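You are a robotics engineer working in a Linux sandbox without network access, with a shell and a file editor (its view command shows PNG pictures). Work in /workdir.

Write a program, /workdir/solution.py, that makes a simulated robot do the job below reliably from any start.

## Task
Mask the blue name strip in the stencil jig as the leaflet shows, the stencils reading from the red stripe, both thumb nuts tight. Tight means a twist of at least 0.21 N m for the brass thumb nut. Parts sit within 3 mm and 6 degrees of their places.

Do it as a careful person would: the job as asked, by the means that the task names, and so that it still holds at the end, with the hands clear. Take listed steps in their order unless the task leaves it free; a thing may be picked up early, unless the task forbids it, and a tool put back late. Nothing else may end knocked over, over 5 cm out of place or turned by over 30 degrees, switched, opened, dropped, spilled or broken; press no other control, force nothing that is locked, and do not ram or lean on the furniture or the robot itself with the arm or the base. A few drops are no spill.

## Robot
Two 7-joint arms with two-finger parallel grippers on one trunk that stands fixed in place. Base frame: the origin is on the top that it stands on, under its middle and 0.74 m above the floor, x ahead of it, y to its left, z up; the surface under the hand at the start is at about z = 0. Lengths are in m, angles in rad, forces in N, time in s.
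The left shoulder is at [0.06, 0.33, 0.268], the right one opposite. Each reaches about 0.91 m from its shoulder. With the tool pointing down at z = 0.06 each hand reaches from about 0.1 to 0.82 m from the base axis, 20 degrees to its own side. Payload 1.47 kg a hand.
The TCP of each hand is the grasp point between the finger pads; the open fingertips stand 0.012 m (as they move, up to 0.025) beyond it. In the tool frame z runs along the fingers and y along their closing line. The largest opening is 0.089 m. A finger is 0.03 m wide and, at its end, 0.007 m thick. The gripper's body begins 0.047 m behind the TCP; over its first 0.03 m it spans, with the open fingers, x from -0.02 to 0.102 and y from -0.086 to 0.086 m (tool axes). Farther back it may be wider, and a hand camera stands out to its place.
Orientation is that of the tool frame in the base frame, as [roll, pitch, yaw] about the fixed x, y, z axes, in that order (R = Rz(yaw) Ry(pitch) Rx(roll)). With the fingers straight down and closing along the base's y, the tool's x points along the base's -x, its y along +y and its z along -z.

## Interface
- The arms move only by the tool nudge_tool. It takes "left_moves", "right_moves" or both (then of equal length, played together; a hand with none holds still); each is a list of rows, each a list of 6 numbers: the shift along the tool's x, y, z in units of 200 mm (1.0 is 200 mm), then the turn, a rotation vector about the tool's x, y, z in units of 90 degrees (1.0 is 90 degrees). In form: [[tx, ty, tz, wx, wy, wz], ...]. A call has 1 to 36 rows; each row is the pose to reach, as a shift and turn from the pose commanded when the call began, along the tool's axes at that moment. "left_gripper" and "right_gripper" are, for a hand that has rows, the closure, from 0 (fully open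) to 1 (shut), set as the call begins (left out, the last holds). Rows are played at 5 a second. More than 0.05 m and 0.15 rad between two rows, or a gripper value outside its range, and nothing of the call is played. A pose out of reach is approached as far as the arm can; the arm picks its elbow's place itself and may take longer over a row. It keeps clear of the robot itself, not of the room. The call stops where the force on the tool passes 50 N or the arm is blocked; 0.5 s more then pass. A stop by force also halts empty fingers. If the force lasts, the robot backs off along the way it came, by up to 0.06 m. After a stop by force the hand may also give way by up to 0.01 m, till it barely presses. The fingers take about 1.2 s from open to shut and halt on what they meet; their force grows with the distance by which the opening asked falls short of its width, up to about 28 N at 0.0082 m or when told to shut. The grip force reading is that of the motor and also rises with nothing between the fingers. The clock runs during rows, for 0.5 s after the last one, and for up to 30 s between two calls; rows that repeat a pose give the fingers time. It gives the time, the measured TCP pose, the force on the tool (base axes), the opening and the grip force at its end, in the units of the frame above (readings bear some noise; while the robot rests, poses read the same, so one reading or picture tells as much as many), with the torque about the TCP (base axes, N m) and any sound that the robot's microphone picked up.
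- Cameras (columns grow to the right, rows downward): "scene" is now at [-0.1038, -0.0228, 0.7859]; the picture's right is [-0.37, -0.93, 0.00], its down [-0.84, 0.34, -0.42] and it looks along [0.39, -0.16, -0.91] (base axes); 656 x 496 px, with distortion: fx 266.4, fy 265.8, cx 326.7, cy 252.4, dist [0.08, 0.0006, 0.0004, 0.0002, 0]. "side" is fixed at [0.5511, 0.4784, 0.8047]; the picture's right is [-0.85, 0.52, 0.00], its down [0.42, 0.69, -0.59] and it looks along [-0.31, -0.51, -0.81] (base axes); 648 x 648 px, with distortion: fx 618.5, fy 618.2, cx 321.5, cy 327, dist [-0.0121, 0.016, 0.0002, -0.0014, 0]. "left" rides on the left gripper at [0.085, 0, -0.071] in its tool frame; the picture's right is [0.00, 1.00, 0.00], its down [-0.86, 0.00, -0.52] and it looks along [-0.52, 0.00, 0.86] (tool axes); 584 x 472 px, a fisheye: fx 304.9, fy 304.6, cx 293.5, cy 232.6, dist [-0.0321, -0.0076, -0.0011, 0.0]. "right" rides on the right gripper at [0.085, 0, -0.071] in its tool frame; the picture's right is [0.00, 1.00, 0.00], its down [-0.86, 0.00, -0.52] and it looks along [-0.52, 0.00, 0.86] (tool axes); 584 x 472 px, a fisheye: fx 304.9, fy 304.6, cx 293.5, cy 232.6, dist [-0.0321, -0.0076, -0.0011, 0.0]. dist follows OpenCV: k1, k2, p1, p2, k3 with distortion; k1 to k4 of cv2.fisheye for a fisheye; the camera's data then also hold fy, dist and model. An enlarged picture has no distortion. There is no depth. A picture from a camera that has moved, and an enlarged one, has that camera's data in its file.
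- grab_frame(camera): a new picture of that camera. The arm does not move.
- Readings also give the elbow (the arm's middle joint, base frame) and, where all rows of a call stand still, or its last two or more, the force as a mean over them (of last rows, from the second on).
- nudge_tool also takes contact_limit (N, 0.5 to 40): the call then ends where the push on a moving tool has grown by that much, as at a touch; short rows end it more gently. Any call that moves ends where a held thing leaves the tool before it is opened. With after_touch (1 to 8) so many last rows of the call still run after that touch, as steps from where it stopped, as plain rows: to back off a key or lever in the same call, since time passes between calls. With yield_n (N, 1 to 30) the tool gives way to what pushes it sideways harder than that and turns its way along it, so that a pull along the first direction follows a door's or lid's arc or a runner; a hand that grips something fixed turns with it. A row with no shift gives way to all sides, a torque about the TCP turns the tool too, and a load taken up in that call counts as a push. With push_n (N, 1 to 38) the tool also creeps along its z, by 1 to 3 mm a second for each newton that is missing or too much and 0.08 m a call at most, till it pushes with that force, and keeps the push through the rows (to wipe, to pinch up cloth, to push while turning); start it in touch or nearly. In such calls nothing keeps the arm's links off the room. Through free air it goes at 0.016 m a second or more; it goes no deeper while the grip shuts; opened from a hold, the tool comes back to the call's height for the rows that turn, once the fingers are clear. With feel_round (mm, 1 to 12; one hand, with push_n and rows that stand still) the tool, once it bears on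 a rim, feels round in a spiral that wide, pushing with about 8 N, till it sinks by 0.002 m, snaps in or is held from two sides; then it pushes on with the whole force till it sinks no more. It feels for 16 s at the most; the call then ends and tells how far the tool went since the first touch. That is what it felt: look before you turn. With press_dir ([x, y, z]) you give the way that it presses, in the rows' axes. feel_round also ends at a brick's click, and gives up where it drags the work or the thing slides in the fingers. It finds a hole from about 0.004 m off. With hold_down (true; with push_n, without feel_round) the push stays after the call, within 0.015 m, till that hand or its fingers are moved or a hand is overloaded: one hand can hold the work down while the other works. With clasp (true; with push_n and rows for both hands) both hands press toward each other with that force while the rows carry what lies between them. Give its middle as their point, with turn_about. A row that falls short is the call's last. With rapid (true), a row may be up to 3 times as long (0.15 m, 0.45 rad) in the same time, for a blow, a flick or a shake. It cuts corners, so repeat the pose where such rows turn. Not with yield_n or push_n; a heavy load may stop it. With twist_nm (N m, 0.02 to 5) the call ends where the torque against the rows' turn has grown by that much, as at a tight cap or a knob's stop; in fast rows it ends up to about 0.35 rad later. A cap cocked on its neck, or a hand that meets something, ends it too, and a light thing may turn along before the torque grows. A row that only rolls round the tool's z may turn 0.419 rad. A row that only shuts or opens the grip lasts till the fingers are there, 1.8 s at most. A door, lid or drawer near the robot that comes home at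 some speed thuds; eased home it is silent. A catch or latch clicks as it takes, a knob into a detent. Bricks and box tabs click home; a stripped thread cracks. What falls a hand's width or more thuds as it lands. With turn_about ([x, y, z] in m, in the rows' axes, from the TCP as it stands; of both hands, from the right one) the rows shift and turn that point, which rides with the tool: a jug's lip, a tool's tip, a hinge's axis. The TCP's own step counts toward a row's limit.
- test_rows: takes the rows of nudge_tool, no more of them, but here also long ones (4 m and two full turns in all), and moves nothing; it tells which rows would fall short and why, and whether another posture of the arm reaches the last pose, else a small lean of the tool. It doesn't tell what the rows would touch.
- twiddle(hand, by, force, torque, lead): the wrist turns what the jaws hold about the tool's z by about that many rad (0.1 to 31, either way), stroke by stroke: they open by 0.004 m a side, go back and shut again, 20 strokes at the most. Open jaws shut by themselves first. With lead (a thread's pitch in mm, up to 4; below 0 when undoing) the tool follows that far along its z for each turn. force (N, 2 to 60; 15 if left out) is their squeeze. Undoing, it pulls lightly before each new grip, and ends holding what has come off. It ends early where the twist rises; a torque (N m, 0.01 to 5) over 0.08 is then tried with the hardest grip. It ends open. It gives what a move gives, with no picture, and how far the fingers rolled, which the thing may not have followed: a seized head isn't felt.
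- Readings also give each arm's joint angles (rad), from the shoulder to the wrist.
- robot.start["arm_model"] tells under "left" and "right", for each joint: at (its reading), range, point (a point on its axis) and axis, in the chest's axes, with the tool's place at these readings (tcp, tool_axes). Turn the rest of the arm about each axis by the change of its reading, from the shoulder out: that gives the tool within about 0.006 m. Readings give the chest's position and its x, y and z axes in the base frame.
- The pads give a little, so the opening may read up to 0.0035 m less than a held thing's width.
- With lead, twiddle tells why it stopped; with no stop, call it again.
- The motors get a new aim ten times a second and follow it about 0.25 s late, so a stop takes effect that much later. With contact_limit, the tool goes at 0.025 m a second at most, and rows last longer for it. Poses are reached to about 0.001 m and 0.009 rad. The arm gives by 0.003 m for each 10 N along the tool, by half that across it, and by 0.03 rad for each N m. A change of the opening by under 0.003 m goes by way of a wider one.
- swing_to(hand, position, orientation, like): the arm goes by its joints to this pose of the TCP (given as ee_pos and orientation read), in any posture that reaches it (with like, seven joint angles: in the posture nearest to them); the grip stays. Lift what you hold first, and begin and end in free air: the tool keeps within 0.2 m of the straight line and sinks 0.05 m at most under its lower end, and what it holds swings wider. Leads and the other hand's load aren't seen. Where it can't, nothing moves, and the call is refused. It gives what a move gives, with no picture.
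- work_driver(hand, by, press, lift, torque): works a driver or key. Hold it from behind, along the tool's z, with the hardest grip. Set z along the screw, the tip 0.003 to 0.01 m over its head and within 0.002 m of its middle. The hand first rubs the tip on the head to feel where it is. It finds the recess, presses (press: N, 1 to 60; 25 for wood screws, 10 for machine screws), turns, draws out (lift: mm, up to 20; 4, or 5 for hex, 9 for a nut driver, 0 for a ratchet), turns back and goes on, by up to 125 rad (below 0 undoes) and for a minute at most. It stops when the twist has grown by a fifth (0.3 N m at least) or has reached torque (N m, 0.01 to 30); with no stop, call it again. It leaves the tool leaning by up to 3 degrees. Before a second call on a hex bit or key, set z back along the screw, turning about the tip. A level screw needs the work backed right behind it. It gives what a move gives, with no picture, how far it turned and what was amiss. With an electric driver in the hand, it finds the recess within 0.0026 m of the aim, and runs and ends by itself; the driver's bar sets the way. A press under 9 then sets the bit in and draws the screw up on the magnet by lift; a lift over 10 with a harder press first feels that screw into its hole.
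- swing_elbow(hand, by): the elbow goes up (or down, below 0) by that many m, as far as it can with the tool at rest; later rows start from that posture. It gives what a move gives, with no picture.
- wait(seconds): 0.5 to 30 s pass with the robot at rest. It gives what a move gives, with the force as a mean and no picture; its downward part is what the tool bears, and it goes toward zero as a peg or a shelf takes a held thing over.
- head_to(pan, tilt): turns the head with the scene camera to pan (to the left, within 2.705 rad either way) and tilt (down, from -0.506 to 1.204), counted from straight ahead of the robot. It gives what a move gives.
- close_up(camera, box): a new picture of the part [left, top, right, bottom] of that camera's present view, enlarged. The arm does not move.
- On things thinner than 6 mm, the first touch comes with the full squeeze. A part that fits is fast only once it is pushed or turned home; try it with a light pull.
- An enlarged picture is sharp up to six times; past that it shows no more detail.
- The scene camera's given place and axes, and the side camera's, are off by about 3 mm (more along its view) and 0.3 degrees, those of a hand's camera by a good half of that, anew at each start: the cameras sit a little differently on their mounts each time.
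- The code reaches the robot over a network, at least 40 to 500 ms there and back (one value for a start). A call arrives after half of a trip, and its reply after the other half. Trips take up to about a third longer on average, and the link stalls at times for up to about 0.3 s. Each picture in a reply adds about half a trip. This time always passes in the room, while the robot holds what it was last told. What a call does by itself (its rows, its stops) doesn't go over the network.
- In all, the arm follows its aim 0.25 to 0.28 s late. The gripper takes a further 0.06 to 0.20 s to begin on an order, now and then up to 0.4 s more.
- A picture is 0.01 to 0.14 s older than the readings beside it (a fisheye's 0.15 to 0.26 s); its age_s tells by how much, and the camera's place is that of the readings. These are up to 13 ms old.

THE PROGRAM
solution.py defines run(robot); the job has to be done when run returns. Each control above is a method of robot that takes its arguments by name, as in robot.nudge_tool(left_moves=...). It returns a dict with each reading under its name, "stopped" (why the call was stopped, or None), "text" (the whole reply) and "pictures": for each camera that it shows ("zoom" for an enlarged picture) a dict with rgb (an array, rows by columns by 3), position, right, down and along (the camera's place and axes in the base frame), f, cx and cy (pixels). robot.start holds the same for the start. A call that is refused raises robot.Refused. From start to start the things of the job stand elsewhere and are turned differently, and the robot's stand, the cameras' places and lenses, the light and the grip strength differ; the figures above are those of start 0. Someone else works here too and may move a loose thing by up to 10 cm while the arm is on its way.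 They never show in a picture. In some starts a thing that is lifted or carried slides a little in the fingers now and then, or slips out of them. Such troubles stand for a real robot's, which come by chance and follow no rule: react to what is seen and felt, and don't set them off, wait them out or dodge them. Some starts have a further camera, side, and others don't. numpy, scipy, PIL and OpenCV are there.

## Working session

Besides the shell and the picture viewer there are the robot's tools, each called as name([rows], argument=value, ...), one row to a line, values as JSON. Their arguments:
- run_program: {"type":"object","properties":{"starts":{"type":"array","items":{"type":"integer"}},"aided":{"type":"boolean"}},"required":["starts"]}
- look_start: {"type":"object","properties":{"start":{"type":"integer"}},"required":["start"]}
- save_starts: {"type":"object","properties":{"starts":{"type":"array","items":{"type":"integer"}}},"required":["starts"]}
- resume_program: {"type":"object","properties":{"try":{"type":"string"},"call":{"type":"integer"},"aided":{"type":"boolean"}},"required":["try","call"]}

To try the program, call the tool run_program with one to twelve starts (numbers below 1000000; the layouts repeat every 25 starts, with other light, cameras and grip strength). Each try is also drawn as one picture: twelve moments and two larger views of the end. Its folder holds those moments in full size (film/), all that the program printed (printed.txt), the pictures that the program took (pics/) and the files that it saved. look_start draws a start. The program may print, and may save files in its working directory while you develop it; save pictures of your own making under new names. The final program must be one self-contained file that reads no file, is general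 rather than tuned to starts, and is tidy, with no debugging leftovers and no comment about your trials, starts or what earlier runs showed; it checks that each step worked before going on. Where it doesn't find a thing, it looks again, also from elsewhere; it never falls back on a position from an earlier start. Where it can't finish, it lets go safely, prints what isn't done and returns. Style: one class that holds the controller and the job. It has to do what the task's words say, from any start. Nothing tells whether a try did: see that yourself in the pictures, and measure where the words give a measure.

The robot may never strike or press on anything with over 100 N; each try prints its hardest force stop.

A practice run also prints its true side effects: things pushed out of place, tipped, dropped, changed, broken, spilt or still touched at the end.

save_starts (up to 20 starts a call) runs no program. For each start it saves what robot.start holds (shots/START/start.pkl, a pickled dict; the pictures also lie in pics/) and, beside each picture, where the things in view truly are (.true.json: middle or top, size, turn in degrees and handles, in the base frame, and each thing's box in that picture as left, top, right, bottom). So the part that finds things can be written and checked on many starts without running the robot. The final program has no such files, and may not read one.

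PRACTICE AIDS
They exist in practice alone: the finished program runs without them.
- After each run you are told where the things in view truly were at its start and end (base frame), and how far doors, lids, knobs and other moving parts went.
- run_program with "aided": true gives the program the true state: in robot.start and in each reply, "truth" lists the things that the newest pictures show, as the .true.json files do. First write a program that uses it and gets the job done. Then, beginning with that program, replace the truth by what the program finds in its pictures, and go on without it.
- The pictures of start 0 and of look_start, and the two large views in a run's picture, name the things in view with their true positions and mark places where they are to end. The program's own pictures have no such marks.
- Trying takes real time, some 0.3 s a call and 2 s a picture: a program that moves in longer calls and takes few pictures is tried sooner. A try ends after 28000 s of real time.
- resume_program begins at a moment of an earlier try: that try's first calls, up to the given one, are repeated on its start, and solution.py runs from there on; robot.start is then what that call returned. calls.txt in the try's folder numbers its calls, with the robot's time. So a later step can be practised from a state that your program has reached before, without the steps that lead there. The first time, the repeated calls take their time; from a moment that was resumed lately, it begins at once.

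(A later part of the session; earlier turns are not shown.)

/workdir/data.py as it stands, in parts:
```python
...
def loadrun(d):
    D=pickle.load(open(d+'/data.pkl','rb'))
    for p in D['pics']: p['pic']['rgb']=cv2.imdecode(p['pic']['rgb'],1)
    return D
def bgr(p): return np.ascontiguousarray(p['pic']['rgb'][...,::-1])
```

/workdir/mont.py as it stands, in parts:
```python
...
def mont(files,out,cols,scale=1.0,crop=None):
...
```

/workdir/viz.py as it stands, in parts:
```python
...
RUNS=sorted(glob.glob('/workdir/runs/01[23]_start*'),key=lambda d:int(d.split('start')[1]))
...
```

```bash
cd /workdir; cat src/c_motion.py src/d_pictures.py
```

```text
    # ------------------------------------------------------------------ motion

    def tool(self, hand):
        turn = Rotation.from_euler("xyz", self.state[hand + "_orientation"]).as_matrix()
        return self.pose(self.state[hand + "_ee_pos"], turn)

    def joints(self, hand):
        return np.array(self.state[hand + "_joint angles"], float)

    @staticmethod
    def steps(first, second):
        """Postures along the straight way in joint space."""
        count = int(np.abs(second - first) @ (0.6, 0.6, 0.4, 0.4, 0.25, 0.25, 0.15) / 0.03) + 3
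        return np.linspace(first, second, count)

    def route(self, hand, goal):
        """Postures through which the arm reaches the goal without touching anything, or None."""
        start, balls, boxes = self.joints(hand), self.carried_balls(hand), self.obstacles()
        ends = np.array([start, goal])
        near_ends = np.minimum(self.clearance(hand, ends, balls, boxes) - 0.002, 0.012)

        def free(first, second):
            way = self.steps(first, second)
            distance = np.abs(way[:, None] - ends).max(2)
            needed = np.minimum((near_ends + 0.04 * distance).min(1), 0.012)
            return (self.clearance(hand, way, balls, boxes) >= needed).all()

        if free(start, goal):
            return [goal]
        lifted = [self.raised(tool, height) for tool in self.links(hand, ends)[1] for height in (0.05, 0.12, 0.25)]
        above, reached = self.converge(hand, np.array(lifted), np.repeat(ends, 3, 0))
        folded = [(turn, shoulder, 0, elbow, 0, np.pi - shoulder - elbow, wrist)
                  for turn in (start[0], (start[0] + goal[0]) / 2, goal[0], 0.2)
                  for shoulder, elbow in ((-0.9, 2.6), (-0.6, 2.0), (-0.2, 2.3), (-0.35, 0.9), (0.1, 1.8), (0, 1.2))
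                  for wrist in (start[6], (start[6] + goal[6]) / 2, goal[6])]
        vias = np.vstack([above[reached], folded])
        nodes = np.vstack([ends, vias[self.clearance(hand, vias, balls, boxes) > 0.012]])
        lengths = np.linalg.norm((nodes[:, None] - nodes) * (1, 1, 1, 1, 0.6, 0.6, 0.4), axis=2) + 0.3
        lengths[0, 1] = lengths[1, 0] = 0
        checked = set()
        for _ in range(400):
            before = dijkstra(lengths, indices=1, return_predecessors=True)[1]
            if before[0] < 0:
                return None
            path = [0]
            while path[-1] != 1:
                path.append(before[path[-1]])
            for a, b in zip(path, path[1:]):
                if (a, b) not in checked and not free(nodes[a], nodes[b]):
                    lengths[a, b] = lengths[b, a] = 0
                    break
                checked.add((a, b))
            else:
                return list(nodes[path[1:]])
        return None

    def swing(self, hand, goal):
        """Goes straight in joint space, in pieces over which the tool stays near a straight line."""
        way = self.steps(self.joints(hand), goal)
        tools = self.links(hand, way)[1]
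        places = tools[:, :3, 3]
        bow = np.linalg.norm(places - np.linspace(places[0], places[-1], len(way)), axis=1).max()
        if bow > 0.14 or places[:, 2].min() < min(places[0, 2], places[-1, 2]) - 0.03:
            return self.swing(hand, way[len(way) // 2]) and self.swing(hand, goal)
        try:
            self.state = self.robot.swing_to(
                hand=hand, position=places[-1].tolist(), like=goal.tolist(),
                orientation=Rotation.from_matrix(tools[-1, :3, :3]).as_euler("xyz").tolist())
        except self.robot.Refused:
            return False
        return self.arrived(hand, tools[-1])

    def arrived(self, hand, target):
        """Tells whether the last move reached its target, and notes where the arm now aims."""
        error = self.between(self.tool(hand), target)
        there = not self.state["stopped"] and np.linalg.norm(error[:3]) < 0.004 and np.linalg.norm(error[3:]) < 0.04
        self.aim[hand] = target if there else self.tool(hand)
        return there

    def travel(self, hand, goal):
        path = self.route(hand, goal)
        return path is not None and all(self.swing(hand, joints) for joints in path)

    def nudge(self, hand, poses, **options):
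        """Plays tool poses as rows."""
        units = np.repeat([0.2, np.pi / 2], 3)
        options[hand + "_moves"] = [(self.between(self.aim[hand], pose) / units).tolist() for pose in poses]
        self.state = self.robot.nudge_tool(**options)
        return self.arrived(hand, poses[-1])

    def glide(self, hand, target, stride=0.025, **options):
        """Moves the tool along a straight line; false where a touch or the arm's reach ended the move."""
        whole = self.between(self.aim[hand], target)
        count = int(max(np.linalg.norm(whole[:3]) / stride, np.linalg.norm(whole[3:]) / 0.1)) + 1
        poses = [self.aim[hand] @ self.pose(*np.split(whole * (i + 1) / count, 2)) for i in range(count)]
        return all(self.nudge(hand, poses[i:i + 36], **options) for i in range(0, count, 36))

    def set_opening(self, hand, width):
        closure = float(np.clip(1 - width / OPENING, 0, 1))
        self.nudge(hand, [self.aim[hand]] * 2, **{hand + "_gripper": closure})

    def make_way(self, hand):
        """Parks the other arm."""
        other = HANDS[hand == "left"]
        return np.abs(self.joints(other) - PARKED).max() < 0.1 or self.travel(other, PARKED)

    def free_postures(self, hand, tools, balls, boxes):
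        """For each tool pose the best posture that touches nothing once the other arm is parked, and its cost."""
        joints, cost = self.postures(hand, tools)
        found = np.isfinite(cost)
        if found.any():
            gap = self.clearance(hand, joints[found], balls, boxes, PARKED)
            limbs = self.clearance(hand, joints[found], PALM, boxes, PARKED)
            cost[found] += np.where(gap > 0.0005, 40 * np.maximum(0, 0.025 - limbs), np.inf)
        best = np.arange(len(cost)), cost.argmin(1)
        return joints[best], cost[best]

    def effort(self, hand, joints):
        return 0.15 * np.abs(joints - self.joints(hand)).max(-1)

    # ------------------------------------------------------------------ pictures

    def view(self, camera, picture):
        """A picture with its camera's data, ready for use."""
        axes = Rotation.from_matrix(np.array([picture["right"], picture["down"], picture["along"]]).T).as_matrix()
        rgb = cv2.GaussianBlur(np.asarray(picture["rgb"], np.float32), (0, 0), 0.7)
        k, reach = picture.get("dist"), np.tan(ANGLES)
        if picture.get("model") == "fisheye":
            reach = ANGLES * (1 + k[0] * ANGLES ** 2 + k[1] * ANGLES ** 4 + k[2] * ANGLES ** 6)
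        elif k is not None:
            reach = np.maximum.accumulate(reach * (1 + k[0] * reach ** 2 + k[1] * reach ** 4))
        return {"camera": camera, "given": self.pose(picture["position"], axes), "rgb": rgb, "reach": reach,
                "focal": np.array([picture["f"], picture.get("fy", picture["f"])]),
                "centre": np.array([picture["cx"], picture["cy"]]), "size": np.array(rgb.shape[1::-1]),
                "round": picture.get("model") == "fisheye", "opening": self.state.get(camera + "_grip_width")}

    def eye(self, view):
        """The pose of the camera that took a view."""
        return view["given"] @ self.mount.get(view["camera"], np.eye(4))

    def project(self, view, points):
        local = self.apply(np.linalg.inv(self.eye(view)), points)
        radius = np.hypot(local[..., 0], local[..., 1]) + 1e-9
        reach = np.interp(np.arctan2(radius, local[..., 2]), ANGLES, view["reach"])
        return local[..., :2] * (reach / radius)[..., None] * view["focal"] + view["centre"]

    def rays(self, view, spots):
        flat = (np.asarray(spots, float) - view["centre"]) / view["focal"]
        reach = np.linalg.norm(flat, axis=-1, keepdims=True) + 1e-9
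        angle = np.interp(reach, view["reach"], ANGLES)
        return np.concatenate([flat / reach * np.sin(angle), np.cos(angle)], -1) @ self.eye(view)[:3, :3].T

    def ground(self, view, spots, height):
        """Where the lines of sight through some spots of a picture meet a level plane."""
        rays, eye = self.rays(view, spots), self.eye(view)[:3, 3]
        return eye + rays * ((height - eye[2]) / np.minimum(rays[..., 2:], -0.01))

    @staticmethod
    def colours(view, spots):
        spots = spots.astype(np.float32)
        return cv2.remap(view["rgb"], spots[..., 0], spots[..., 1], cv2.INTER_LINEAR, borderMode=cv2.BORDER_REPLICATE)

    @staticmethod
    def cue(kind, rgb):
        """How much colours look like those of a kind of part; glare counts toward brass."""
        glare = 0.8 * np.clip((rgb[..., :2].min(-1) - 235) / 15, 0, 1) if kind == "nut" else 0
        return np.log(rgb + 10) @ np.array(CUES[kind], np.float32) + glare

    def in_sight(self, view, points):
        """Whether points lie within a picture and are not behind the gripper that carries its camera."""
        spots = self.project(view, points)
        seen = ((spots > 3) & (spots < view["size"] - 4)).all(-1)
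        if view["camera"] in HANDS:
            eye = self.eye(view)
            tool = view["given"] @ np.linalg.inv(self.pose(CAMERA_PLACE, CAMERA_AXES))
            gap, tip = view["opening"] / 2, self.fingertip(view["opening"])
            boxes = [(-0.03, 0.03, -0.1, 0.1, -0.12, -0.045)]
            for side in (1, -1):
                boxes += [(-0.016, 0.016, *sorted(side * np.array([gap + 0.0005, gap + 0.014])), -0.05, tip + 0.001),
                          (-0.02, 0.02, *sorted(side * np.array([gap + 0.004, gap + 0.045])), -0.08, tip - 0.034)]
            solids = self.solids([(self.rectangle(*box[:4]), *box[4:]) for box in boxes])
            seen &= ~self.blocked(solids, tool, points, eye[:3, 3])
            if view["round"]:
                seen &= np.linalg.norm(spots - view["centre"], axis=-1) < 0.97 * view["focal"][0]
        return seen

    def photo(self, camera):
        time.sleep(0.3)
        return self.view(camera, self.robot.grab_frame(camera=camera)["pictures"][camera])

    def zoom(self, camera, points):
        """An enlarged picture of the part of a hand camera's view that holds these points."""
        whole = self.view(camera, self.robot.start["pictures"][camera])
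        whole["given"] = self.tool(camera) @ self.pose(CAMERA_PLACE, CAMERA_AXES)
        spots = self.project(whole, points)
        side = np.ptp(spots, axis=0).max() + 12
        if side > 330:
            return self.photo(camera)
        side = max(side, 90)
        corner = np.clip((spots.min(0) + spots.max(0) - side) / 2, 0, whole["size"] - side - 1)
        time.sleep(0.3)
        reply = self.robot.close_up(camera=camera, box=[int(v) for v in (*corner, *(corner + side))])
        return self.view(camera, reply["pictures"]["zoom"])

    def look_at(self, point, distance, hands=HANDS, yaws=None):
        """Brings a hand's camera to where it sees a point from above; returns that hand, or None."""
        yaws = np.arange(12) * np.pi / 6 if yaws is None else yaws
        boxes, choices = self.obstacles(), []
        for penalty, lean, slant in ((0, 0.25, 0.2), (0.3, 0, 0.45), (1.0, -0.25, 0.7), (0.8, 0.54, -0.15)):
            sight = np.array([-np.sin(slant + lean), 0, np.cos(slant + lean)])
            line = CAMERA_PLACE + np.arange(0.03, distance - 0.07, 0.02)[:, None] * sight
            balls = np.vstack([self.gripper_balls(OPENING) + (0, 0, 0, 0.015), np.c_[line, np.full(len(line), 0.02)]])
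            back = self.pose(-CAMERA_PLACE - distance * sight)
            tools = [self.pointing_down(point, yaw, lean) @ back for yaw in yaws]
            for hand in hands:
                joints, cost = self.free_postures(hand, tools, balls, boxes)
                cost = cost + penalty + self.effort(hand, joints)
                choices += [(c, hand, q) for c, q in zip(cost, joints) if np.isfinite(c)]
        for _, hand, joints in sorted(choices, key=lambda choice: choice[0])[:4]:
            if self.make_way(hand) and self.travel(hand, joints):
                return hand
        return None
```

```bash
cd /workdir; cat src/e_fit.py src/g_plan.py
```

```text
    # ------------------------------------------------------------------ shapes and their edges

    @staticmethod
    def rectangle(x0, x1, y0, y1):
        return np.array([(x0, y0), (x1, y0), (x1, y1), (x0, y1)], float)

    @staticmethod
    def polygon(x, radius, corners=16):
        angles = (np.arange(corners) + 0.5) * 2 * np.pi / corners
        return np.c_[x + radius * np.cos(angles), radius * np.sin(angles)]

    @staticmethod
    def solids(prisms):
        """The bounding planes of convex prisms (outline, bottom, top), and where each prism's planes begin."""
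        planes = []
        for outline, bottom, top in prisms:
            sides = np.roll(outline, -1, 0) - outline
            normals = sides[:, ::-1] * (1, -1) / np.linalg.norm(sides, axis=1)[:, None]
            walls = np.c_[normals, np.zeros(len(sides)), (normals * outline).sum(1)]
            planes.append(np.vstack([walls, (0, 0, 1, top), (0, 0, -1, -bottom)]))
        return np.vstack(planes), np.cumsum([0] + [len(group) for group in planes[:-1]])

    def blocked(self, solids, pose, points, eye, beyond=0.0):
        """Whether the lines of sight to points, carried on by a share beyond them, pass through solids."""
        planes, starts = solids
        inverse = np.linalg.inv(pose)
        here = self.apply(inverse, points) @ planes[:, :3].T - planes[:, 3] + 0.0002
        slope = self.apply(inverse, eye) @ planes[:, :3].T - planes[:, 3] + 0.0002 - here
        crossing = -here / np.where(np.abs(slope) < 1e-9, 1e-9, slope)
        enter = np.maximum.reduceat(np.where(slope <= -1e-9, crossing, -beyond), starts, -1)
        leave = np.minimum.reduceat(np.where(slope > -1e-9, crossing, 1), starts, -1)
        return (enter < leave).any(-1)

    def model(self, kind, prisms, spacing, holes=(), body=None):
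        """Points along the edges of prisms (outline, bottom, top, weight) and round the mouths of their holes."""
        rows = []

        def add(first, second, normal, other, weight):
            length = np.linalg.norm(np.subtract(second, first))
            count = int(length / spacing) + 1
            for share in (np.arange(count) + 0.5) / count:
                rows.append([*(np.array(first) * (1 - share) + np.array(second) * share),
                             *np.subtract(second, first) / length, *normal, *other,
                             weight * min(1.0, 1.5 * length / count / spacing)])

        up = np.array([0, 0, 1.0])
        for outline, bottom, top, weight in [*prisms, *[(ring[::-1], None, z, w) for ring, z, w in holes]]:
            ahead = np.roll(outline, -1, 0)
            normals = np.cross(np.c_[ahead - outline, np.zeros(len(outline))], up)
            normals /= np.linalg.norm(normals, axis=1)[:, None]
            for i, (a, b) in enumerate(zip(outline, ahead)):
                add((*a, top), (*b, top), normals[i], up * (np.sign(top) if bottom is None else 1), weight)
                if bottom is not None:
                    add((*a, bottom), (*b, bottom), normals[i], -up, 0.4 * weight)
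                    add((*a, bottom), (*a, top), normals[i], normals[i - 1], 0.4 * weight)
        rows = np.array(rows)
        return {"kind": kind, "points": rows[:, :3], "along": rows[:, 3:6], "normals": rows[:, 6:12].reshape(-1, 2, 3),
                "weight": rows[:, 12], "solids": self.solids([prism[:3] for prism in body or prisms]),
                "corners": np.array([(*xy, z) for outline, *levels, _ in prisms for xy in outline for z in levels])}

    def build_models(self):
        box, ring = self.rectangle, self.polygon
        stencil = [(box(-0.0195, 0.0195, -0.0265, 0.0265), 0.007, 0.01, 1),
                   (box(-0.0145, 0.0145, 0.0226, 0.0263), -0.0095, 0.007, 0.25),
                   (box(-0.0145, 0.0145, -0.0263, -0.0226), -0.0095, 0.007, 0.25)]
        bars = [box(-0.165, 0.165, 0.019, 0.04), box(-0.165, 0.165, -0.04, -0.019),
                box(0.116, 0.165, -0.04, 0.04), box(-0.165, -0.116, -0.04, 0.04)]
        stripe = (box(-0.14, 0.14, -0.054, -0.044), 0.021, 0.0215, 1)
        jig = [stripe, (box(-0.17, 0.17, -0.055, 0.055), 0.009, 0.021, 0.6)]
        for x in (-1, 1):
            jig += [(box(0.125 * x - 0.004, 0.125 * x + 0.004, -0.02, 0.02), 0.021, 0.029, 1),
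                    (ring(STUD_X * x, 0.011), 0.021, 0.043, 2)]
        models = {
            "stripe": self.model("stripe", [stripe], 0.004),
            "jig": self.model("stripe", jig, 0.005),
            "strip": self.model("strip", [(box(-0.12, 0.12, -0.022, 0.022), -0.0095, 0.0095, 1)], 0.005),
            "stencil": self.model("stencil", stencil, 0.003),
            "frame": self.model("frame", [(box(-0.165, 0.165, -0.04, 0.04), -0.005, 0.005, 1)], 0.006,
                                [(box(-0.116, 0.116, -0.019, 0.019), 0.005, 1), (ring(STUD_X, 0.005, 8), 0.005, 1),
                                 (ring(-STUD_X, 0.005, 8), 0.005, 1)], [(bar, -0.005, 0.005) for bar in bars]),
            "nut": self.model("nut", [(ring(0, 0.015, 12), -0.0035, 0.0085, 1), (ring(0, 0.009), -0.0085, -0.0035, 1)],
                              0.002, [(ring(0, 0.0045, 12), 0.0085, 0.6), (ring(0, 0.0045, 12), -0.0085, 0.6)])}
        for name, rings in GLYPHS.items():
            models[name] = self.model("stencil", stencil, 0.003, [(np.array(r) / 1000, 0.01, 1) for r in rings])
        return models

    def edge_offsets(self, view, model, pose, radius, by_colour):
        """For the visible points of a model: how far across its edge the nearest edge of the picture lies.

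        By colour, only the outline is used, and only steps away from the part's own colour count.
        Returns the points, the directions across, the offsets, the size of a pixel there and the weights.
        """
        eye = self.eye(view)[:3, 3]
        points, normals = self.apply(pose, model["points"]), model["normals"] @ pose[:3, :3].T
        sight = (eye - points) / np.linalg.norm(eye - points, axis=1)[:, None]
        across = np.cross(model["along"] @ pose[:3, :3].T, sight)
        length = np.linalg.norm(across, axis=1)
        across *= (np.sign((across * normals.sum(1)).sum(1)) / (length + 1e-9))[:, None]
        facing = (normals * sight[:, None]).sum(2)
        use = (facing.max(1) > 0.03) & (length > 0.25)
        use &= (facing.min(1) < 0) | ((normals[:, 0] * normals[:, 1]).sum(1) < 0.5)
        use[use] = self.in_sight(view, points[use]) & ~self.blocked(model["solids"], pose, points[use], eye)
        for solids, where in view.get("blockers", ()):
            use[use] = ~self.blocked(solids, where, points[use], eye)
        if by_colour:
            use[use] = ~self.blocked(model["solids"], pose, points[use] + 0.0002 * across[use], eye, 1.0)
        points, across, weight = points[use], across[use], model["weight"][use]
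        if len(points) < 8:
            return points, across, np.full(len(points), np.nan), np.ones(len(points)), weight
        spots = self.project(view, points)
        drift = (self.project(view, points + 1e-4 * across) - spots) / 1e-4
        pixel = 1 / (np.linalg.norm(drift, axis=1) + 1e-6)
        offsets = np.arange(-12, 13) * np.maximum(radius / 10, 0.6 * pixel)[:, None]
        profile = self.colours(view, spots[:, None] + offsets[..., None] * drift[:, None])
        if by_colour:
            cue = self.cue(model["kind"], profile)
            step, least = cue[:, :-2] - cue[:, 2:], 0.04
        else:
            step = np.linalg.norm(profile[:, :-2] - profile[:, 2:], axis=2)
            step, least = step / (profile.mean((1, 2))[:, None] + 25), 0.035
        before, peak, after = step[:, :-2], step[:, 1:-1], step[:, 2:]
        offsets = offsets[:, 2:-2]
        nearness = np.exp(-0.5 * (offsets / np.maximum(0.7 * radius, 1.2 * pixel)[:, None]) ** 2)
        merit = np.where((peak >= before) & (peak > after) & (peak > least), np.abs(peak) ** 0.7 * nearness, 0)
        best = np.arange(len(points)), merit.argmax(1)
        shift = 0.5 * (before - after)[best] / np.minimum((before - 2 * peak + after)[best], -1e-9)
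        found = offsets[best] + shift * (offsets[:, 1] - offsets[:, 0])
        return points, across, np.where(merit[best] > 0, found, np.nan), pixel, weight

    @staticmethod
    def leverage(frame, points, across):
        """How the edges' offsets answer to shifts and turns in a frame's axes."""
        return np.c_[across @ frame[:3, :3], np.cross(points - frame[:3, 3], across) @ frame[:3, :3]]

    @staticmethod
    def trust(offsets, pixel, weight, radius):
        """Weights for least squares that leave out missing edges and play down far ones."""
        spread = np.hypot(0.4 * pixel, 0.12 * radius)
        return np.nan_to_num(0.3 * weight / spread ** 2 / (1 + (offsets / (2 * spread)) ** 2) ** 1.5)

    def refine(self, view, model, pose, spread, coarse=(), fine=(), prior=None):
        """Moves a model onto a picture's edges, first by colour and then by all edges, for each search radius.

        The spread tells how far the pose may stray from the prior, in shifts and turns of the prior's axes.
        """
        prior = pose if prior is None else prior
        stiffness = 1 / np.array(spread, float) ** 2
        for by_colour, radius in [(True, r) for r in coarse] + [(False, r) for r in fine]:
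            points, across, offsets, pixel, weight = self.edge_offsets(view, model, pose, radius, by_colour)
            frame = self.pose(pose[:3, 3], prior[:3, :3])
            lever, step = self.leverage(frame, points, across), np.zeros(6)
            for _ in range(4):
                weighted = lever.T * self.trust(offsets - lever @ step, pixel, weight, radius)
                step = np.linalg.solve(weighted @ lever + np.diag(stiffness),
                                       weighted @ np.nan_to_num(offsets) - stiffness * self.between(prior, pose))
            pose = frame @ self.pose(step[:3], step[3:]) @ np.linalg.inv(frame) @ pose
        return pose

    def agreement(self, view, model, pose):
        """The share of a model's visible edges that a picture bears out."""
        _, _, offsets, pixel, weight = self.edge_offsets(view, model, pose, 0.0005, False)
        good = np.nan_to_num(np.exp(-0.5 * (offsets / np.hypot(0.7 * pixel, 0.0002)) ** 2))
        return good @ weight / (weight.sum() + 0.02 * model["weight"].sum())

    # ------------------------------------------------------------------ choosing a grip

    def grip(self, across, toward, tips, half_width):
        """A grip in the part's frame: the closing line, the fingers' direction and the fingertips' place."""
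        axes = np.c_[np.cross(across, toward), across, toward]
        return {"tool": self.pose(tips - self.fingertip(2 * half_width) * toward, axes), "width": 2 * half_width}

    def square_grips(self, kind):
        """Grips from straight above a part, with which it can be put into the jig, the deepest first."""
        half = HALF[kind]
        depths = {"strip": (0.008, 0.006), "stencil": (0.0095, 0.007), "frame": (0.0095, 0.0075, 0.0055),
                  "nut": (0.011, 0.008)}[kind]
        # A long part is taken off its middle, so that the hand's camera sees one of its ends.
        offset = {"strip": 0.02, "frame": 0.03}.get(kind, 0)
        options = [(0, depth, 0.5 * rank) for rank, depth in enumerate(depths)]
        if kind == "stencil":
            options += [(0.3, 0.007, 1.0), (-0.3, 0.007, 1.0)]
        grips = []
        for slant, depth, cost in options:
            for yaw in np.arange(12) * np.pi / 6 if kind == "nut" else (0, np.pi):
                ahead = np.array([np.cos(yaw), np.sin(yaw), 0])
                grip = self.grip(np.cross(ahead, (0, 0, 1)), np.sin(slant) * ahead - (0, 0, np.cos(slant)),
                                 offset * ahead + (0, 0, half[2] - depth), half[1])
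                grips.append({**grip, "cost": cost})
        return grips

    def slanted_grips(self, part):
        """Grips across any level axis of a part, from above or aslant, with which it can be moved or turned."""
        half, down = HALF[part["kind"]], -part["pose"][2, :3]
        axes = [(np.eye(3)[i], half[i]) for i in range(3) if half[i] < 0.041]
        if part["kind"] == "nut" and abs(down[2]) < 0.8:
            axes = [(np.cross(down, (0, 0, 1)) / np.hypot(*down[:2]), half[0])]
        elif part["kind"] == "nut":
            axes = [(np.array([np.cos(yaw), np.sin(yaw), 0]), half[0]) for yaw in np.arange(4) * np.pi / 4]
        elif part["kind"] == "stencil":
            axes = axes[:2]
        grips = []
        for axis, half_width in axes:
            if abs(axis @ down) > 0.65:
                continue
            toward = down - axis * (axis @ down)
            toward /= np.linalg.norm(toward)
            # Across its narrow way only the plate of a stencil can be gripped.
            middle = np.array([0, 0, 0.005 if part["kind"] == "stencil" and axis[0] else 0])
            for slant, side, (rank, depth) in itertools.product(
                    (0, 0.3, -0.3, 0.6, -0.6, 0.9, -0.9), (1, -1), enumerate((0.004, 0.0, -0.004))):
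                way = Rotation.from_rotvec(slant * axis).apply(toward)
                grip = self.grip(side * axis, way, middle + depth * way, half_width)
                grips.append({**grip, "cost": abs(slant) + 0.5 * rank + 0.6 * axis[0] * (part["kind"] == "stencil")})
        return grips

    def takeable(self, part, grips):
        """Those grips with which a hand gets round the part where it lies, each with hand, opening and posture."""
        boxes, result = self.obstacles([part]), []
        retreat = 0.17 if HALF[part["kind"]][0] > 0.1 else 0.08
        for width in {grip["width"] for grip in grips}:
            left = [grip for grip in grips if grip["width"] == width]
            for penalty, opening in ((0, min(width + 0.018, OPENING)), (0.6, min(width + 0.008, OPENING))):
                balls = np.vstack([self.gripper_balls(opening), self.gripper_balls(width)])
                tools = np.array([part["pose"] @ grip["tool"] for grip in left]).reshape(-1, 4, 4)
                fits = self.tool_gaps(tools, balls, boxes) > 0.001 if left else np.zeros(0, bool)
                for hand in HANDS if fits.any() else ():
                    joints, cost = self.free_postures(hand, tools[fits], balls, boxes)
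                    above, reached = self.converge(hand, tools[fits] @ self.pose((0, 0, -retreat)), joints)
                    for share in (0.3, 0.65, 1):
                        reached &= self.clearance(hand, joints + share * (above - joints), balls, boxes, PARKED) > 0.001
                    cost = cost + penalty + self.effort(hand, above)
                    result += [{**grip, "hand": hand, "opening": opening, "above": q, "cost": grip["cost"] + c}
                               for grip, q, c, good in zip(itertools.compress(left, fits), above, cost, reached)
                               if good and np.isfinite(c)]
                left = list(itertools.compress(left, ~fits))
        return sorted(result, key=lambda grip: grip["cost"])

    def best_set_down(self, part, options):
        """Of some (grip, pose of the part, extra cost) the cheapest that the grip's hand can reach, or None."""
        boxes, plans = self.obstacles([part]), []
        for hand, width in {(grip["hand"], grip["width"]) for grip, _, _ in options}:
            mine = [option for option in options if (option[0]["hand"], option[0]["width"]) == (hand, width)]
            tools = np.array([goal @ grip["tool"] for grip, goal, _ in mine])
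            balls = self.gripper_balls(min(width + 0.01, OPENING))
            joints, cost = self.free_postures(hand, tools, balls, boxes)
            plans += [{**grip, "goal": goal, "there": q, "cost": grip["cost"] + extra + c}
                      for (grip, goal, extra), q, c in zip(mine, joints, cost) if np.isfinite(c)]
        return min(plans, key=lambda plan: plan["cost"], default=None)

    def plan_direct(self, part, seats):
        """A grip with which one hand takes the part and puts it on one of its seats, or None."""
        if part["pose"][2, 2] < 0.8:
            return None
        grips = self.takeable(part, self.square_grips(part["kind"]))
        return self.best_set_down(part, [(grip, seat, 0) for grip in grips[:16] for seat in seats])

    def free_spots(self, part, seats):
        """Open places on the board from which a hand can bring the part to its seat, the nearest first."""
        spots = [(x, y, BOARD_TOP) for x in np.linspace(-0.3, 0.3, 13) for y in (-0.12, -0.06, 0, 0.06, 0.11)]
        spots = self.apply(self.jig, spots)
        boxes = self.obstacles([part])
        room = self.gaps(spots[:, None], 0, (boxes[0][len(POLE) + 2:], boxes[1][len(POLE) + 2:]))
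        spots, room = spots[room > 0.044], room[room > 0.044]
        grip, usable = self.square_grips(part["kind"])[0], np.zeros(len(spots), bool)
        balls = self.gripper_balls(grip["width"])
        for hand in HANDS if len(spots) else ():
            if self.free_postures(hand, [seat @ grip["tool"] for seat in seats], PALM, boxes)[1].min() < 3:
                tools = [self.pointing_down(spot + (0, 0, 0.05), yaw) for spot in spots for yaw in (1.57, -1.57)]
                usable |= self.free_postures(hand, tools, balls, boxes)[1].reshape(-1, 2).min(1) < 0.8
        order = np.argsort(np.linalg.norm(spots - part["pose"][:3, 3], axis=1) - 8 * np.minimum(room, 0.08))
        return spots[order][usable[order]]

    def plan_detour(self, part, seats):
        """A grip with which the part is brought to an open place, and turned upright or toward that, or None."""
        up = part["pose"][2, :3]
        tilt = np.arccos(np.clip(up[2], -1, 1))
        hinge = np.cross(up, (0, 0, 1)) if tilt < 2.8 else np.array([0, 1.0, 0])
        hinge = hinge / (np.linalg.norm(hinge) + 1e-9)
        settles = {"stencil": 0.4, "nut": 0.6, "strip": 0.85, "frame": 0.85}[part["kind"]]
        leans = [0] if tilt < 0.6 else [0, settles / 2, settles] if tilt < 2 else [1.3, -1.3, 1.6, -1.6]
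        grips = self.takeable(part, self.slanted_grips(part))
        spots = self.free_spots(part, seats)
        boxes, options = self.obstacles([part]), []
        for grip, lean in itertools.product(grips, leans):
            turned = self.pose(turn=lean * hinge)
            tool = turned @ grip["tool"]
            fingers = self.gripper_balls(grip["width"])
            drop = (self.apply(tool, fingers[:, :3])[:, 2] - fingers[:, 3]).min() - 0.002
            height = np.abs(turned[2, :3]) @ HALF[part["kind"]]
            if tool[2, 2] < -0.5 and -drop < height + 0.006:
                cost = 1.5 * abs(lean) - 2 * tool[2, 2] * -1 + 2 + 100 * max(0, -drop - height)
                options.append((grip["cost"] + cost, grip, self.raised(turned, max(height, -drop)), cost))
        options = sorted(options, key=lambda option: option[0])
        chosen = [option for hand in HANDS for option in [o for o in options if o[1]["hand"] == hand][:3]]
        for first in range(0, len(spots), 4):
            goals = [(grip, self.pose(spot, (0, 0, yaw)) @ turned, cost + 0.3 * abs(np.cos(yaw)))
                     for _, grip, turned, cost in chosen for spot in spots[first:first + 4]
                     for yaw in np.arange(8) * np.pi / 4]
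            goals = [goal for goal in goals if self.tool_gaps(
                [self.raised(goal[1], 0.003)], self.part_balls(part["kind"], np.eye(4)), boxes)[0] > 0]
            plan = self.best_set_down(part, goals)
            if plan is not None:
                return plan
        return None

    def seats(self, kind, name, x):
        """The poses in which a part is rightly placed at x along the jig."""
        turns = 4 if kind == "nut" else 2 if kind != "stencil" or name == "zero" else 1
        return [self.jig @ self.pose((x, 0, SEAT_Z[kind]), (0, 0, 2 * np.pi * i / turns)) for i in range(turns)]
```

```bash
cd /workdir; cat mock.py data.py viz.py tr.py tail_collect.py; cat t5.py | head -120
```

```text
import pickle,numpy as np,sys,glob,json
from scipy.spatial.transform import Rotation as Rot
def build(parts=None):
    src=''.join(open(f).read() for f in sorted(glob.glob('/workdir/src/[a-y]_*.py')))
    g={}; exec(compile(src,'sol','exec'),g); open('/workdir/v/sol.py','w').write(src); return g
class Refused(Exception): pass
class Mock:
    Refused=Refused
    def __init__(s,n): s.start=pickle.load(open(f'/workdir/shots/{n%25}/start.pkl','rb'))
import pickle,glob,cv2,numpy as np
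from mock import *
def loadrun(d):
    D=pickle.load(open(d+'/data.pkl','rb'))
    for p in D['pics']: p['pic']['rgb']=cv2.imdecode(p['pic']['rgb'],1)
    return D
def bgr(p): return np.ascontiguousarray(p['pic']['rgb'][...,::-1])
from data import *
def draw(J,v,model,pose,img=None,sc=1,by=False):
    if img is None: img=cv2.resize(np.clip(v['rgb'],0,255).astype(np.uint8)[...,::-1],None,fx=sc,fy=sc,interpolation=cv2.INTER_CUBIC)
    P,A,o,px,w=J.edge_offsets(v,model,pose,0.0005,by)
    if len(P):
        for (u,vv),oo,p in zip((J.project(v,P)+0.5)*sc-0.5,o,px):
            c=(0,0,255) if not np.isfinite(oo) else (0,255,0) if abs(oo)<np.hypot(p,0.0003) else (255,0,255)
            cv2.circle(img,(int(u*16),int(vv*16)),18,c,-1,cv2.LINE_AA,4)
    return img
def mkview(J,p):
    J.state=dict(J.state); J.state[p['camera']+'_grip_width']=p['w']
    return J.view(p['camera'],p['pic'])
RUNS=sorted(glob.glob('/workdir/runs/01[23]_start*'),key=lambda d:int(d.split('start')[1]))
class M2(Mock):
    def __init__(s,D): s.start=D['start']
import numpy as np
from cam import truth
NAMES={'blue name strip':('strip','strip'),'black clamp frame':('frame','frame'),'brass thumb nut':('nut','nut')}
def parts(J,things):
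    out=[];jig=None
    for t in things:
        n=t['name']
        if n=='stencil jig': jig=J.pose((t['centre'][0],t['centre'][1],0),(0,0,np.radians(t['yaw'])))
        elif n in NAMES or n.endswith(' stencil'):
            kind,name=NAMES.get(n,('stencil',n.split()[0]))
            P=J.pose(t['centre'],(0,0,np.radians(t['yaw'])))
            if t['tilt']>60: P=P@J.pose(turn=(0,np.radians(t['tilt']),0))
            out.append({'kind':kind,'name':name,'pose':P,'tilt':t['tilt']})
    return jig,out

import pickle
NAMES={'blue name strip':('strip','strip'),'black clamp frame':('frame','frame'),'brass thumb nut':('nut','nut')}
class Rec:
    def __init__(s,r): s.r=r; s.start=r.start; s.Refused=r.Refused; s.T={}; s.note(r.start); s.pics=[]; s.tag=None
    def note(s,x):
        for t in x.get('truth') or []: s.T[(t['name'],tuple(np.round(t['centre'][:2],2)))]=t
    def __getattr__(s,n):
        def f(**k):
            try: x=getattr(s.r,n)(**k)
            except s.Refused as e: print('REFUSED',n,str(e)[:150]); raise
            s.note(x)
            if x.get('stopped'): print('STOP',n,x['stopped'][:100])
            if n in('grab_frame','close_up'):
                for c,p in x['pictures'].items():
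                    p=dict(p); p['rgb']=cv2.imencode('.png',p['rgb'])[1]
                    s.pics.append({'tag':s.tag,'camera':k['camera'],'pic':p,'tool':s.job.tool(k['camera']) if k['camera'] in HANDS else None,'q':{h:s.job.joints(h) for h in HANDS},'w':s.job.state.get(k['camera']+'_grip_width')})
            return x
        return f
def run(robot):
    np.set_printoptions(precision=3,suppress=True,linewidth=150)
    R=Rec(robot); J=StencilJob(R); R.job=J
    def update():
        J.loose=[]
        for t in R.T.values():
            n=t['name']
            if n=='stencil jig': J.jig=J.pose((t['centre'][0],t['centre'][1],0),(0,0,np.radians(t['yaw'])))
            elif n in NAMES or n.endswith(' stencil'):
                kind,name=NAMES.get(n,('stencil',n.split()[0]))
                P=J.pose(t['centre'],(0,0,np.radians(t['yaw'])))
                if kind=='frame': P[2,3]=max(P[2,3],0.016)
                J.loose.append({'kind':kind,'name':name,'pose':P,'t':t})
    def corners(p): return J.apply(p['pose'],np.array(list(itertools.product((-1,1),repeat=3)))*(np.array(HALF[p['kind']])+0.012))
    try:
        update()
        for k,pt in enumerate([(-0.25,-0.06,0),(0.25,-0.06,0)]):
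            P=J.apply(J.jig,pt); h=J.look_at(P,0.5,yaws=[0,0.4,-0.4,np.pi,2.7,-2.7])
            if h is None: print('no survey',k); continue
            R.tag=('survey',k); J.photo(h); update()
            for p in J.loose:
                if p['kind'] in('stencil','nut') and (J.apply(np.linalg.inv(J.jig),p['pose'][:3,3])[0]>0)==k:
                    R.tag=('far',p['t']); J.zoom(h,corners(p))
        R.tag=('scene',); J.photo('scene')
        for h in HANDS[::-1]:
            for k,yaws in enumerate(([0,0.3,-0.3],[np.pi,2.8,-2.8,2.5,-2.5],[1.57,-1.57])):
                if J.look_at(J.apply(J.jig,(0,0,0.02)),0.22,[h],yaws): R.tag=('jig',k); J.photo(h)
                else: print('no jig view',h,k)
        jobs=[]
        for p in J.loose:
            G=J.takeable(p,J.square_grips(p['kind'])) or J.takeable(p,J.slanted_grips(p))
            if G: jobs.append((G[0]['hand'],p['pose'][1,3],G[0],p))
            else: print('no grip',p['name'])
        for h,_,g,p in sorted(jobs,key=lambda j:j[:2]):
            if not(J.make_way(h) and J.travel(h,g['above'])): print('no route',p['name'],h); continue
            R.tag=('near',p['t']); J.zoom(h,corners(p))
            if p['t']['tilt']>60 or p['kind']=='frame':
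                for yaws in([0,0.5,-0.5,np.pi],[1.57,-1.57,1.1,-1.1,2,-2]):
                    h2=J.look_at(p['pose'][:3,3],0.25 if p['kind']=='frame' else 0.17,HANDS,yaws)
                    if h2: R.tag=('look',p['t']); J.zoom(h2,corners(p))
        print('done',J.state['time_s'],len(R.pics))
    finally:
        pickle.dump({'pics':R.pics,'truth':list(R.T.values()),'start':{k:v for k,v in robot.start.items()}},open('data.pkl','wb'))
from viz import *
from tr import parts
from mont import mont
import scipy.sparse as sp, scipy.sparse.linalg as spl
np.set_printoptions(precision=2,suppress=True,linewidth=150)
g=build()
USE_TOOL=len(sys.argv)>1
names='ph pl pw sl s0 s1 sh bh b0 b1 bw ch cr f'.split()
th=np.array([0.020,0.17,0.055,0.14,-0.054,-0.044,0.0205,0.028,0.121,0.129,0.02,0.042,0.011,0])
def mk(J,th):
    ph,pl,pw,sl,s0,s1,sh,bh,b0,b1,bw,ch,cr,_=th; box,ring=J.rectangle,J.polygon
    jig=[(box(-sl,sl,s0,s1),sh-0.0003,sh,1),(box(-pl,pl,-pw,pw),0.009,ph,0.6)]
    for x in(-1,1): jig+=[(box(*sorted((b0*x,b1*x)),-bw,bw),ph,bh,1),(ring(0.146*x,cr),ph,ch,2)]
    return J.model('stripe',jig,0.00513)
S=[]
for d in RUNS:
    D=loadrun(d); J=g['StencilJob'](M2(D)); jig,_=parts(J,D['truth']); V=[]
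    for p in D['pics']:
        if p['tag'][0]=='jig':
            v=mkview(J,p); v['pic']=p
            if USE_TOOL: v['given']=p['tool']@J.pose(g['CAMERA_PLACE'],g['CAMERA_AXES'])
            v['g0']=v['given'].copy(); v['f0']=v['focal'].copy(); V.append(v)
    J.jig=jig; S.append((J,V,jig.copy()))
print([t['size'] for t in D['truth'] if 'jig' in t['name']])
nt=len(th)
for it,(by,rad) in enumerate([(1,.008),(1,.004),(1,.002),(0,.003),(0,.002),(0,.002),(0,.001),(0,.001),(0,.0005),(0,.0005),(0,.0005)]):
    J=S[0][0]; m=mk(J,th) if not by else J.models['stripe']; dP=[]
    if not by:
        for k in range(nt-1):
            t2=th.copy(); t2[k]+=1e-6; dP.append((mk(J,t2)['points']-m['points'])/1e-6)
    N=nt+sum(18+6*len(V) for _,V,_ in S); H=np.zeros((N,N)); b=np.zeros(N); o=nt; idx=[]
    H[:nt,:nt]+=np.eye(nt)/(0.003 if it>4 else 1e-5)**2
    for J,V,j0 in S:
        idx.append(o)
        def prior(i,sig,x): H[i+np.arange(6),i+np.arange(6)]+=1/np.array(sig)**2; b[i:i+6]-=x/np.array(sig)**2
        prior(o,(.01,.01,1e-5,1e-5,1e-5,.02),J.between(j0,J.jig))
        for k,h in enumerate(('left','right')): prior(o+6+6*k,[.002]*3+[.003]*3,J.between(np.eye(4),J.mount[h]))
        for k,v in enumerate(V):
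            prior(o+18+6*k,[.0003]*3+[.001]*3,J.between(v['g0'],v['given']))
            P,A,r,px,w=J.edge_offsets(v,m,J.jig,rad,by); W=J.trust(r,px,w,rad); r=np.nan_to_num(r)
            Lc=-J.leverage(J.eye(v),P,A); Lt=np.zeros((len(P),nt))
            if not by:
                loc=J.apply(np.linalg.inv(J.jig),P); ii=[np.argmin(np.abs(m['points']-l).sum(1)) for l in loc]
                for kk in range(nt-1): Lt[:,kk]=((dP[kk][ii]@J.jig[:3,:3].T)*A).sum(1)
                uv=J.project(v,P); dr=(J.project(v,P+1e-4*A)-uv)/1e-4; e=J.eye(v)[:3,3]; s_=(P-e)/np.linalg.norm(P-e,axis=1)[:,None]
                Lt[:,-1]=((J.rays(v,v['centre']+(uv-v['centre'])*1.001)-s_)*A).sum(1)*np.linalg.norm(P-e,axis=1)/0.001
            L=np.c_[Lt,J.leverage(J.jig,P,A),Lc,Lc]; ii=np.r_[:nt,o:o+6,o+6+6*(v['camera']=='right')+np.arange(6),o+18+6*k+np.arange(6)]
            H[np.ix_(ii,ii)]+=(L.T*W)@L; b[ii]+=(L.T*W)@r
        o+=18+6*len(V)
    x=np.linalg.solve(H,b); th=th+x[:nt]
    for (J,V,j0),o in zip(S,idx):
        st=lambda i:J.pose(x[i:i+3],x[i+3:i+6])
        J.jig=J.jig@st(o)
        for k,h in enumerate(('left','right')): J.mount[h]=J.mount[h]@st(o+6+6*k)
        for k,v in enumerate(V): v['given']=v['given']@st(o+18+6*k); v['focal']=v['f0']*(1+th[-1])
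print({n:round(float(t*1000),2) for n,t in zip(names,th)})
E=[];M=[]
for J,V,j0 in S:
    print(J.between(j0,J.jig)[[0,1,5]]*1000,J.between(np.eye(4),J.mount['left'])*1000,J.between(np.eye(4),J.mount['right'])*1000,np.array([J.agreement(v,m,J.jig) for v in V]))
    E+=[J.between(v['g0'],v['given'])*1000 for v in V]; M+=[J.between(np.eye(4),J.mount[h])*1000 for h in('left','right')]
print('view noise',np.std(E,0),'mount mean',np.mean(M,0),np.std(M,0))
J,V,_=S[0]; mont([draw(J,V[0],m,J.jig,sc=2.4)[:900],draw(J,V[4],m,J.jig,sc=2.4)[:900]],'v/a.png',1)
```

View /workdir/start0/pics/000_scene.png

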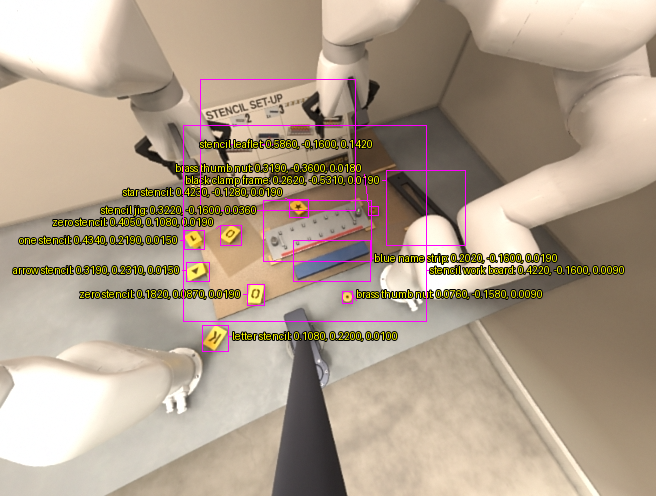

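View /workdir/start0/pics/000_right.png

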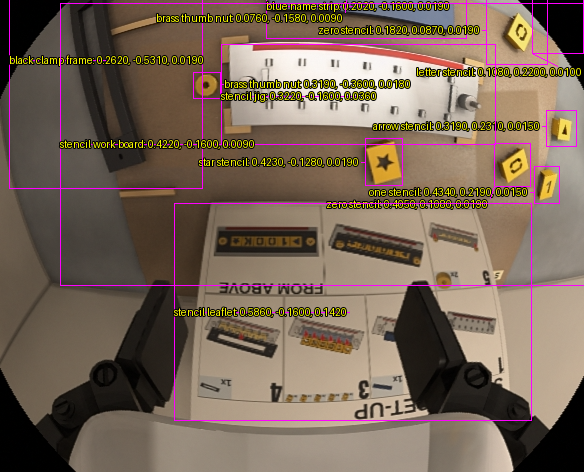

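```bash
cd /workdir; cat mont.py; cat > t7.py <<'E'
from viz import *
from mont import mont
ims=[]
for d in RUNS[:6]:
    D=loadrun(d)
    for p in D['pics']:
        if p['tag'][0]=='survey': ims.append(bgr(p))
mont(ims,'v/a.png',3)
for d in RUNS:
    D=loadrun(d); print(d,[ (p['tag'][0][0]+p['camera'][0]) for p in D['pics']].__len__(), [(p['camera'],np.round(p['pic']['position'],2).tolist()) for p in D['pics'] if p['tag'][0]=='survey'])
E
python t7.py
```

```text
import sys,cv2,numpy as np
def mont(files,out,cols,scale=1.0,crop=None):
    ims=[]
    for f in files:
        im=cv2.imread(f) if isinstance(f,str) else f
        if crop: im=im[crop[1]:crop[3],crop[0]:crop[2]]
        ims.append(cv2.resize(im,None,fx=scale,fy=scale,interpolation=cv2.INTER_CUBIC if scale>1 else cv2.INTER_AREA))
    h=max(i.shape[0] for i in ims);w=max(i.shape[1] for i in ims)
    rows=(len(ims)+cols-1)//cols
    M=np.zeros((rows*h,cols*w,3),np.uint8)
    for k,i in enumerate(ims):
        M[k//cols*h:k//cols*h+i.shape[0],k%cols*w:k%cols*w+i.shape[1]]=i
    cv2.imwrite(out,M)
if __name__=='__main__':
    mont(sys.argv[4:],sys.argv[1],int(sys.argv[2]),float(sys.argv[3]))
/workdir/runs/013_start0 29 [('left', [0.16, 0.09, 0.49]), ('right', [0.35, -0.45, 0.49])]
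/workdir/runs/013_start1 29 [('left', [0.4, 0.2, 0.49]), ('right', [0.4, -0.22, 0.49])]
/workdir/runs/013_start2 29 [('left', [0.22, 0.1, 0.49]), ('right', [0.41, -0.36, 0.49])]
/workdir/runs/013_start3 29 [('left', [0.41, 0.24, 0.49]), ('right', [0.4, -0.22, 0.49])]
/workdir/runs/012_start4 26 [('right', [0.36, -0.31, 0.49]), ('right', [0.35, -0.85, 0.49])]
/workdir/runs/013_start5 29 [('left', [0.22, 0.1, 0.49]), ('right', [0.41, -0.36, 0.49])]
/workdir/runs/012_start6 30 [('left', [0.17, 0.15, 0.49]), ('right', [0.36, -0.31, 0.49])]
/workdir/runs/013_start7 29 [('left', [0.21, 0.14, 0.49]), ('right', [0.41, -0.36, 0.49])]
/workdir/runs/013_start8 29 [('left', [0.22, 0.1, 0.49]), ('right', [0.41, -0.36, 0.49])]
/workdir/runs/013_start9 31 [('left', [0.36, 0.29, 0.49]), ('left', [0.35, -0.25, 0.49])]
/workdir/runs/013_start10 29 [('left', [0.4, 0.2, 0.49]), ('right', [0.4, -0.22, 0.49])]
/workdir/runs/013_start11 29 [('left', [0.41, 0.24, 0.49]), ('right', [0.4, -0.22, 0.49])]
/workdir/runs/012_start13 31 [('left', [0.17, 0.15, 0.49]), ('right', [0.36, -0.31, 0.49])]
/workdir/runs/012_start23 29 [('left', [0.4, 0.2, 0.49]), ('right', [0.4, -0.22, 0.49])]
```

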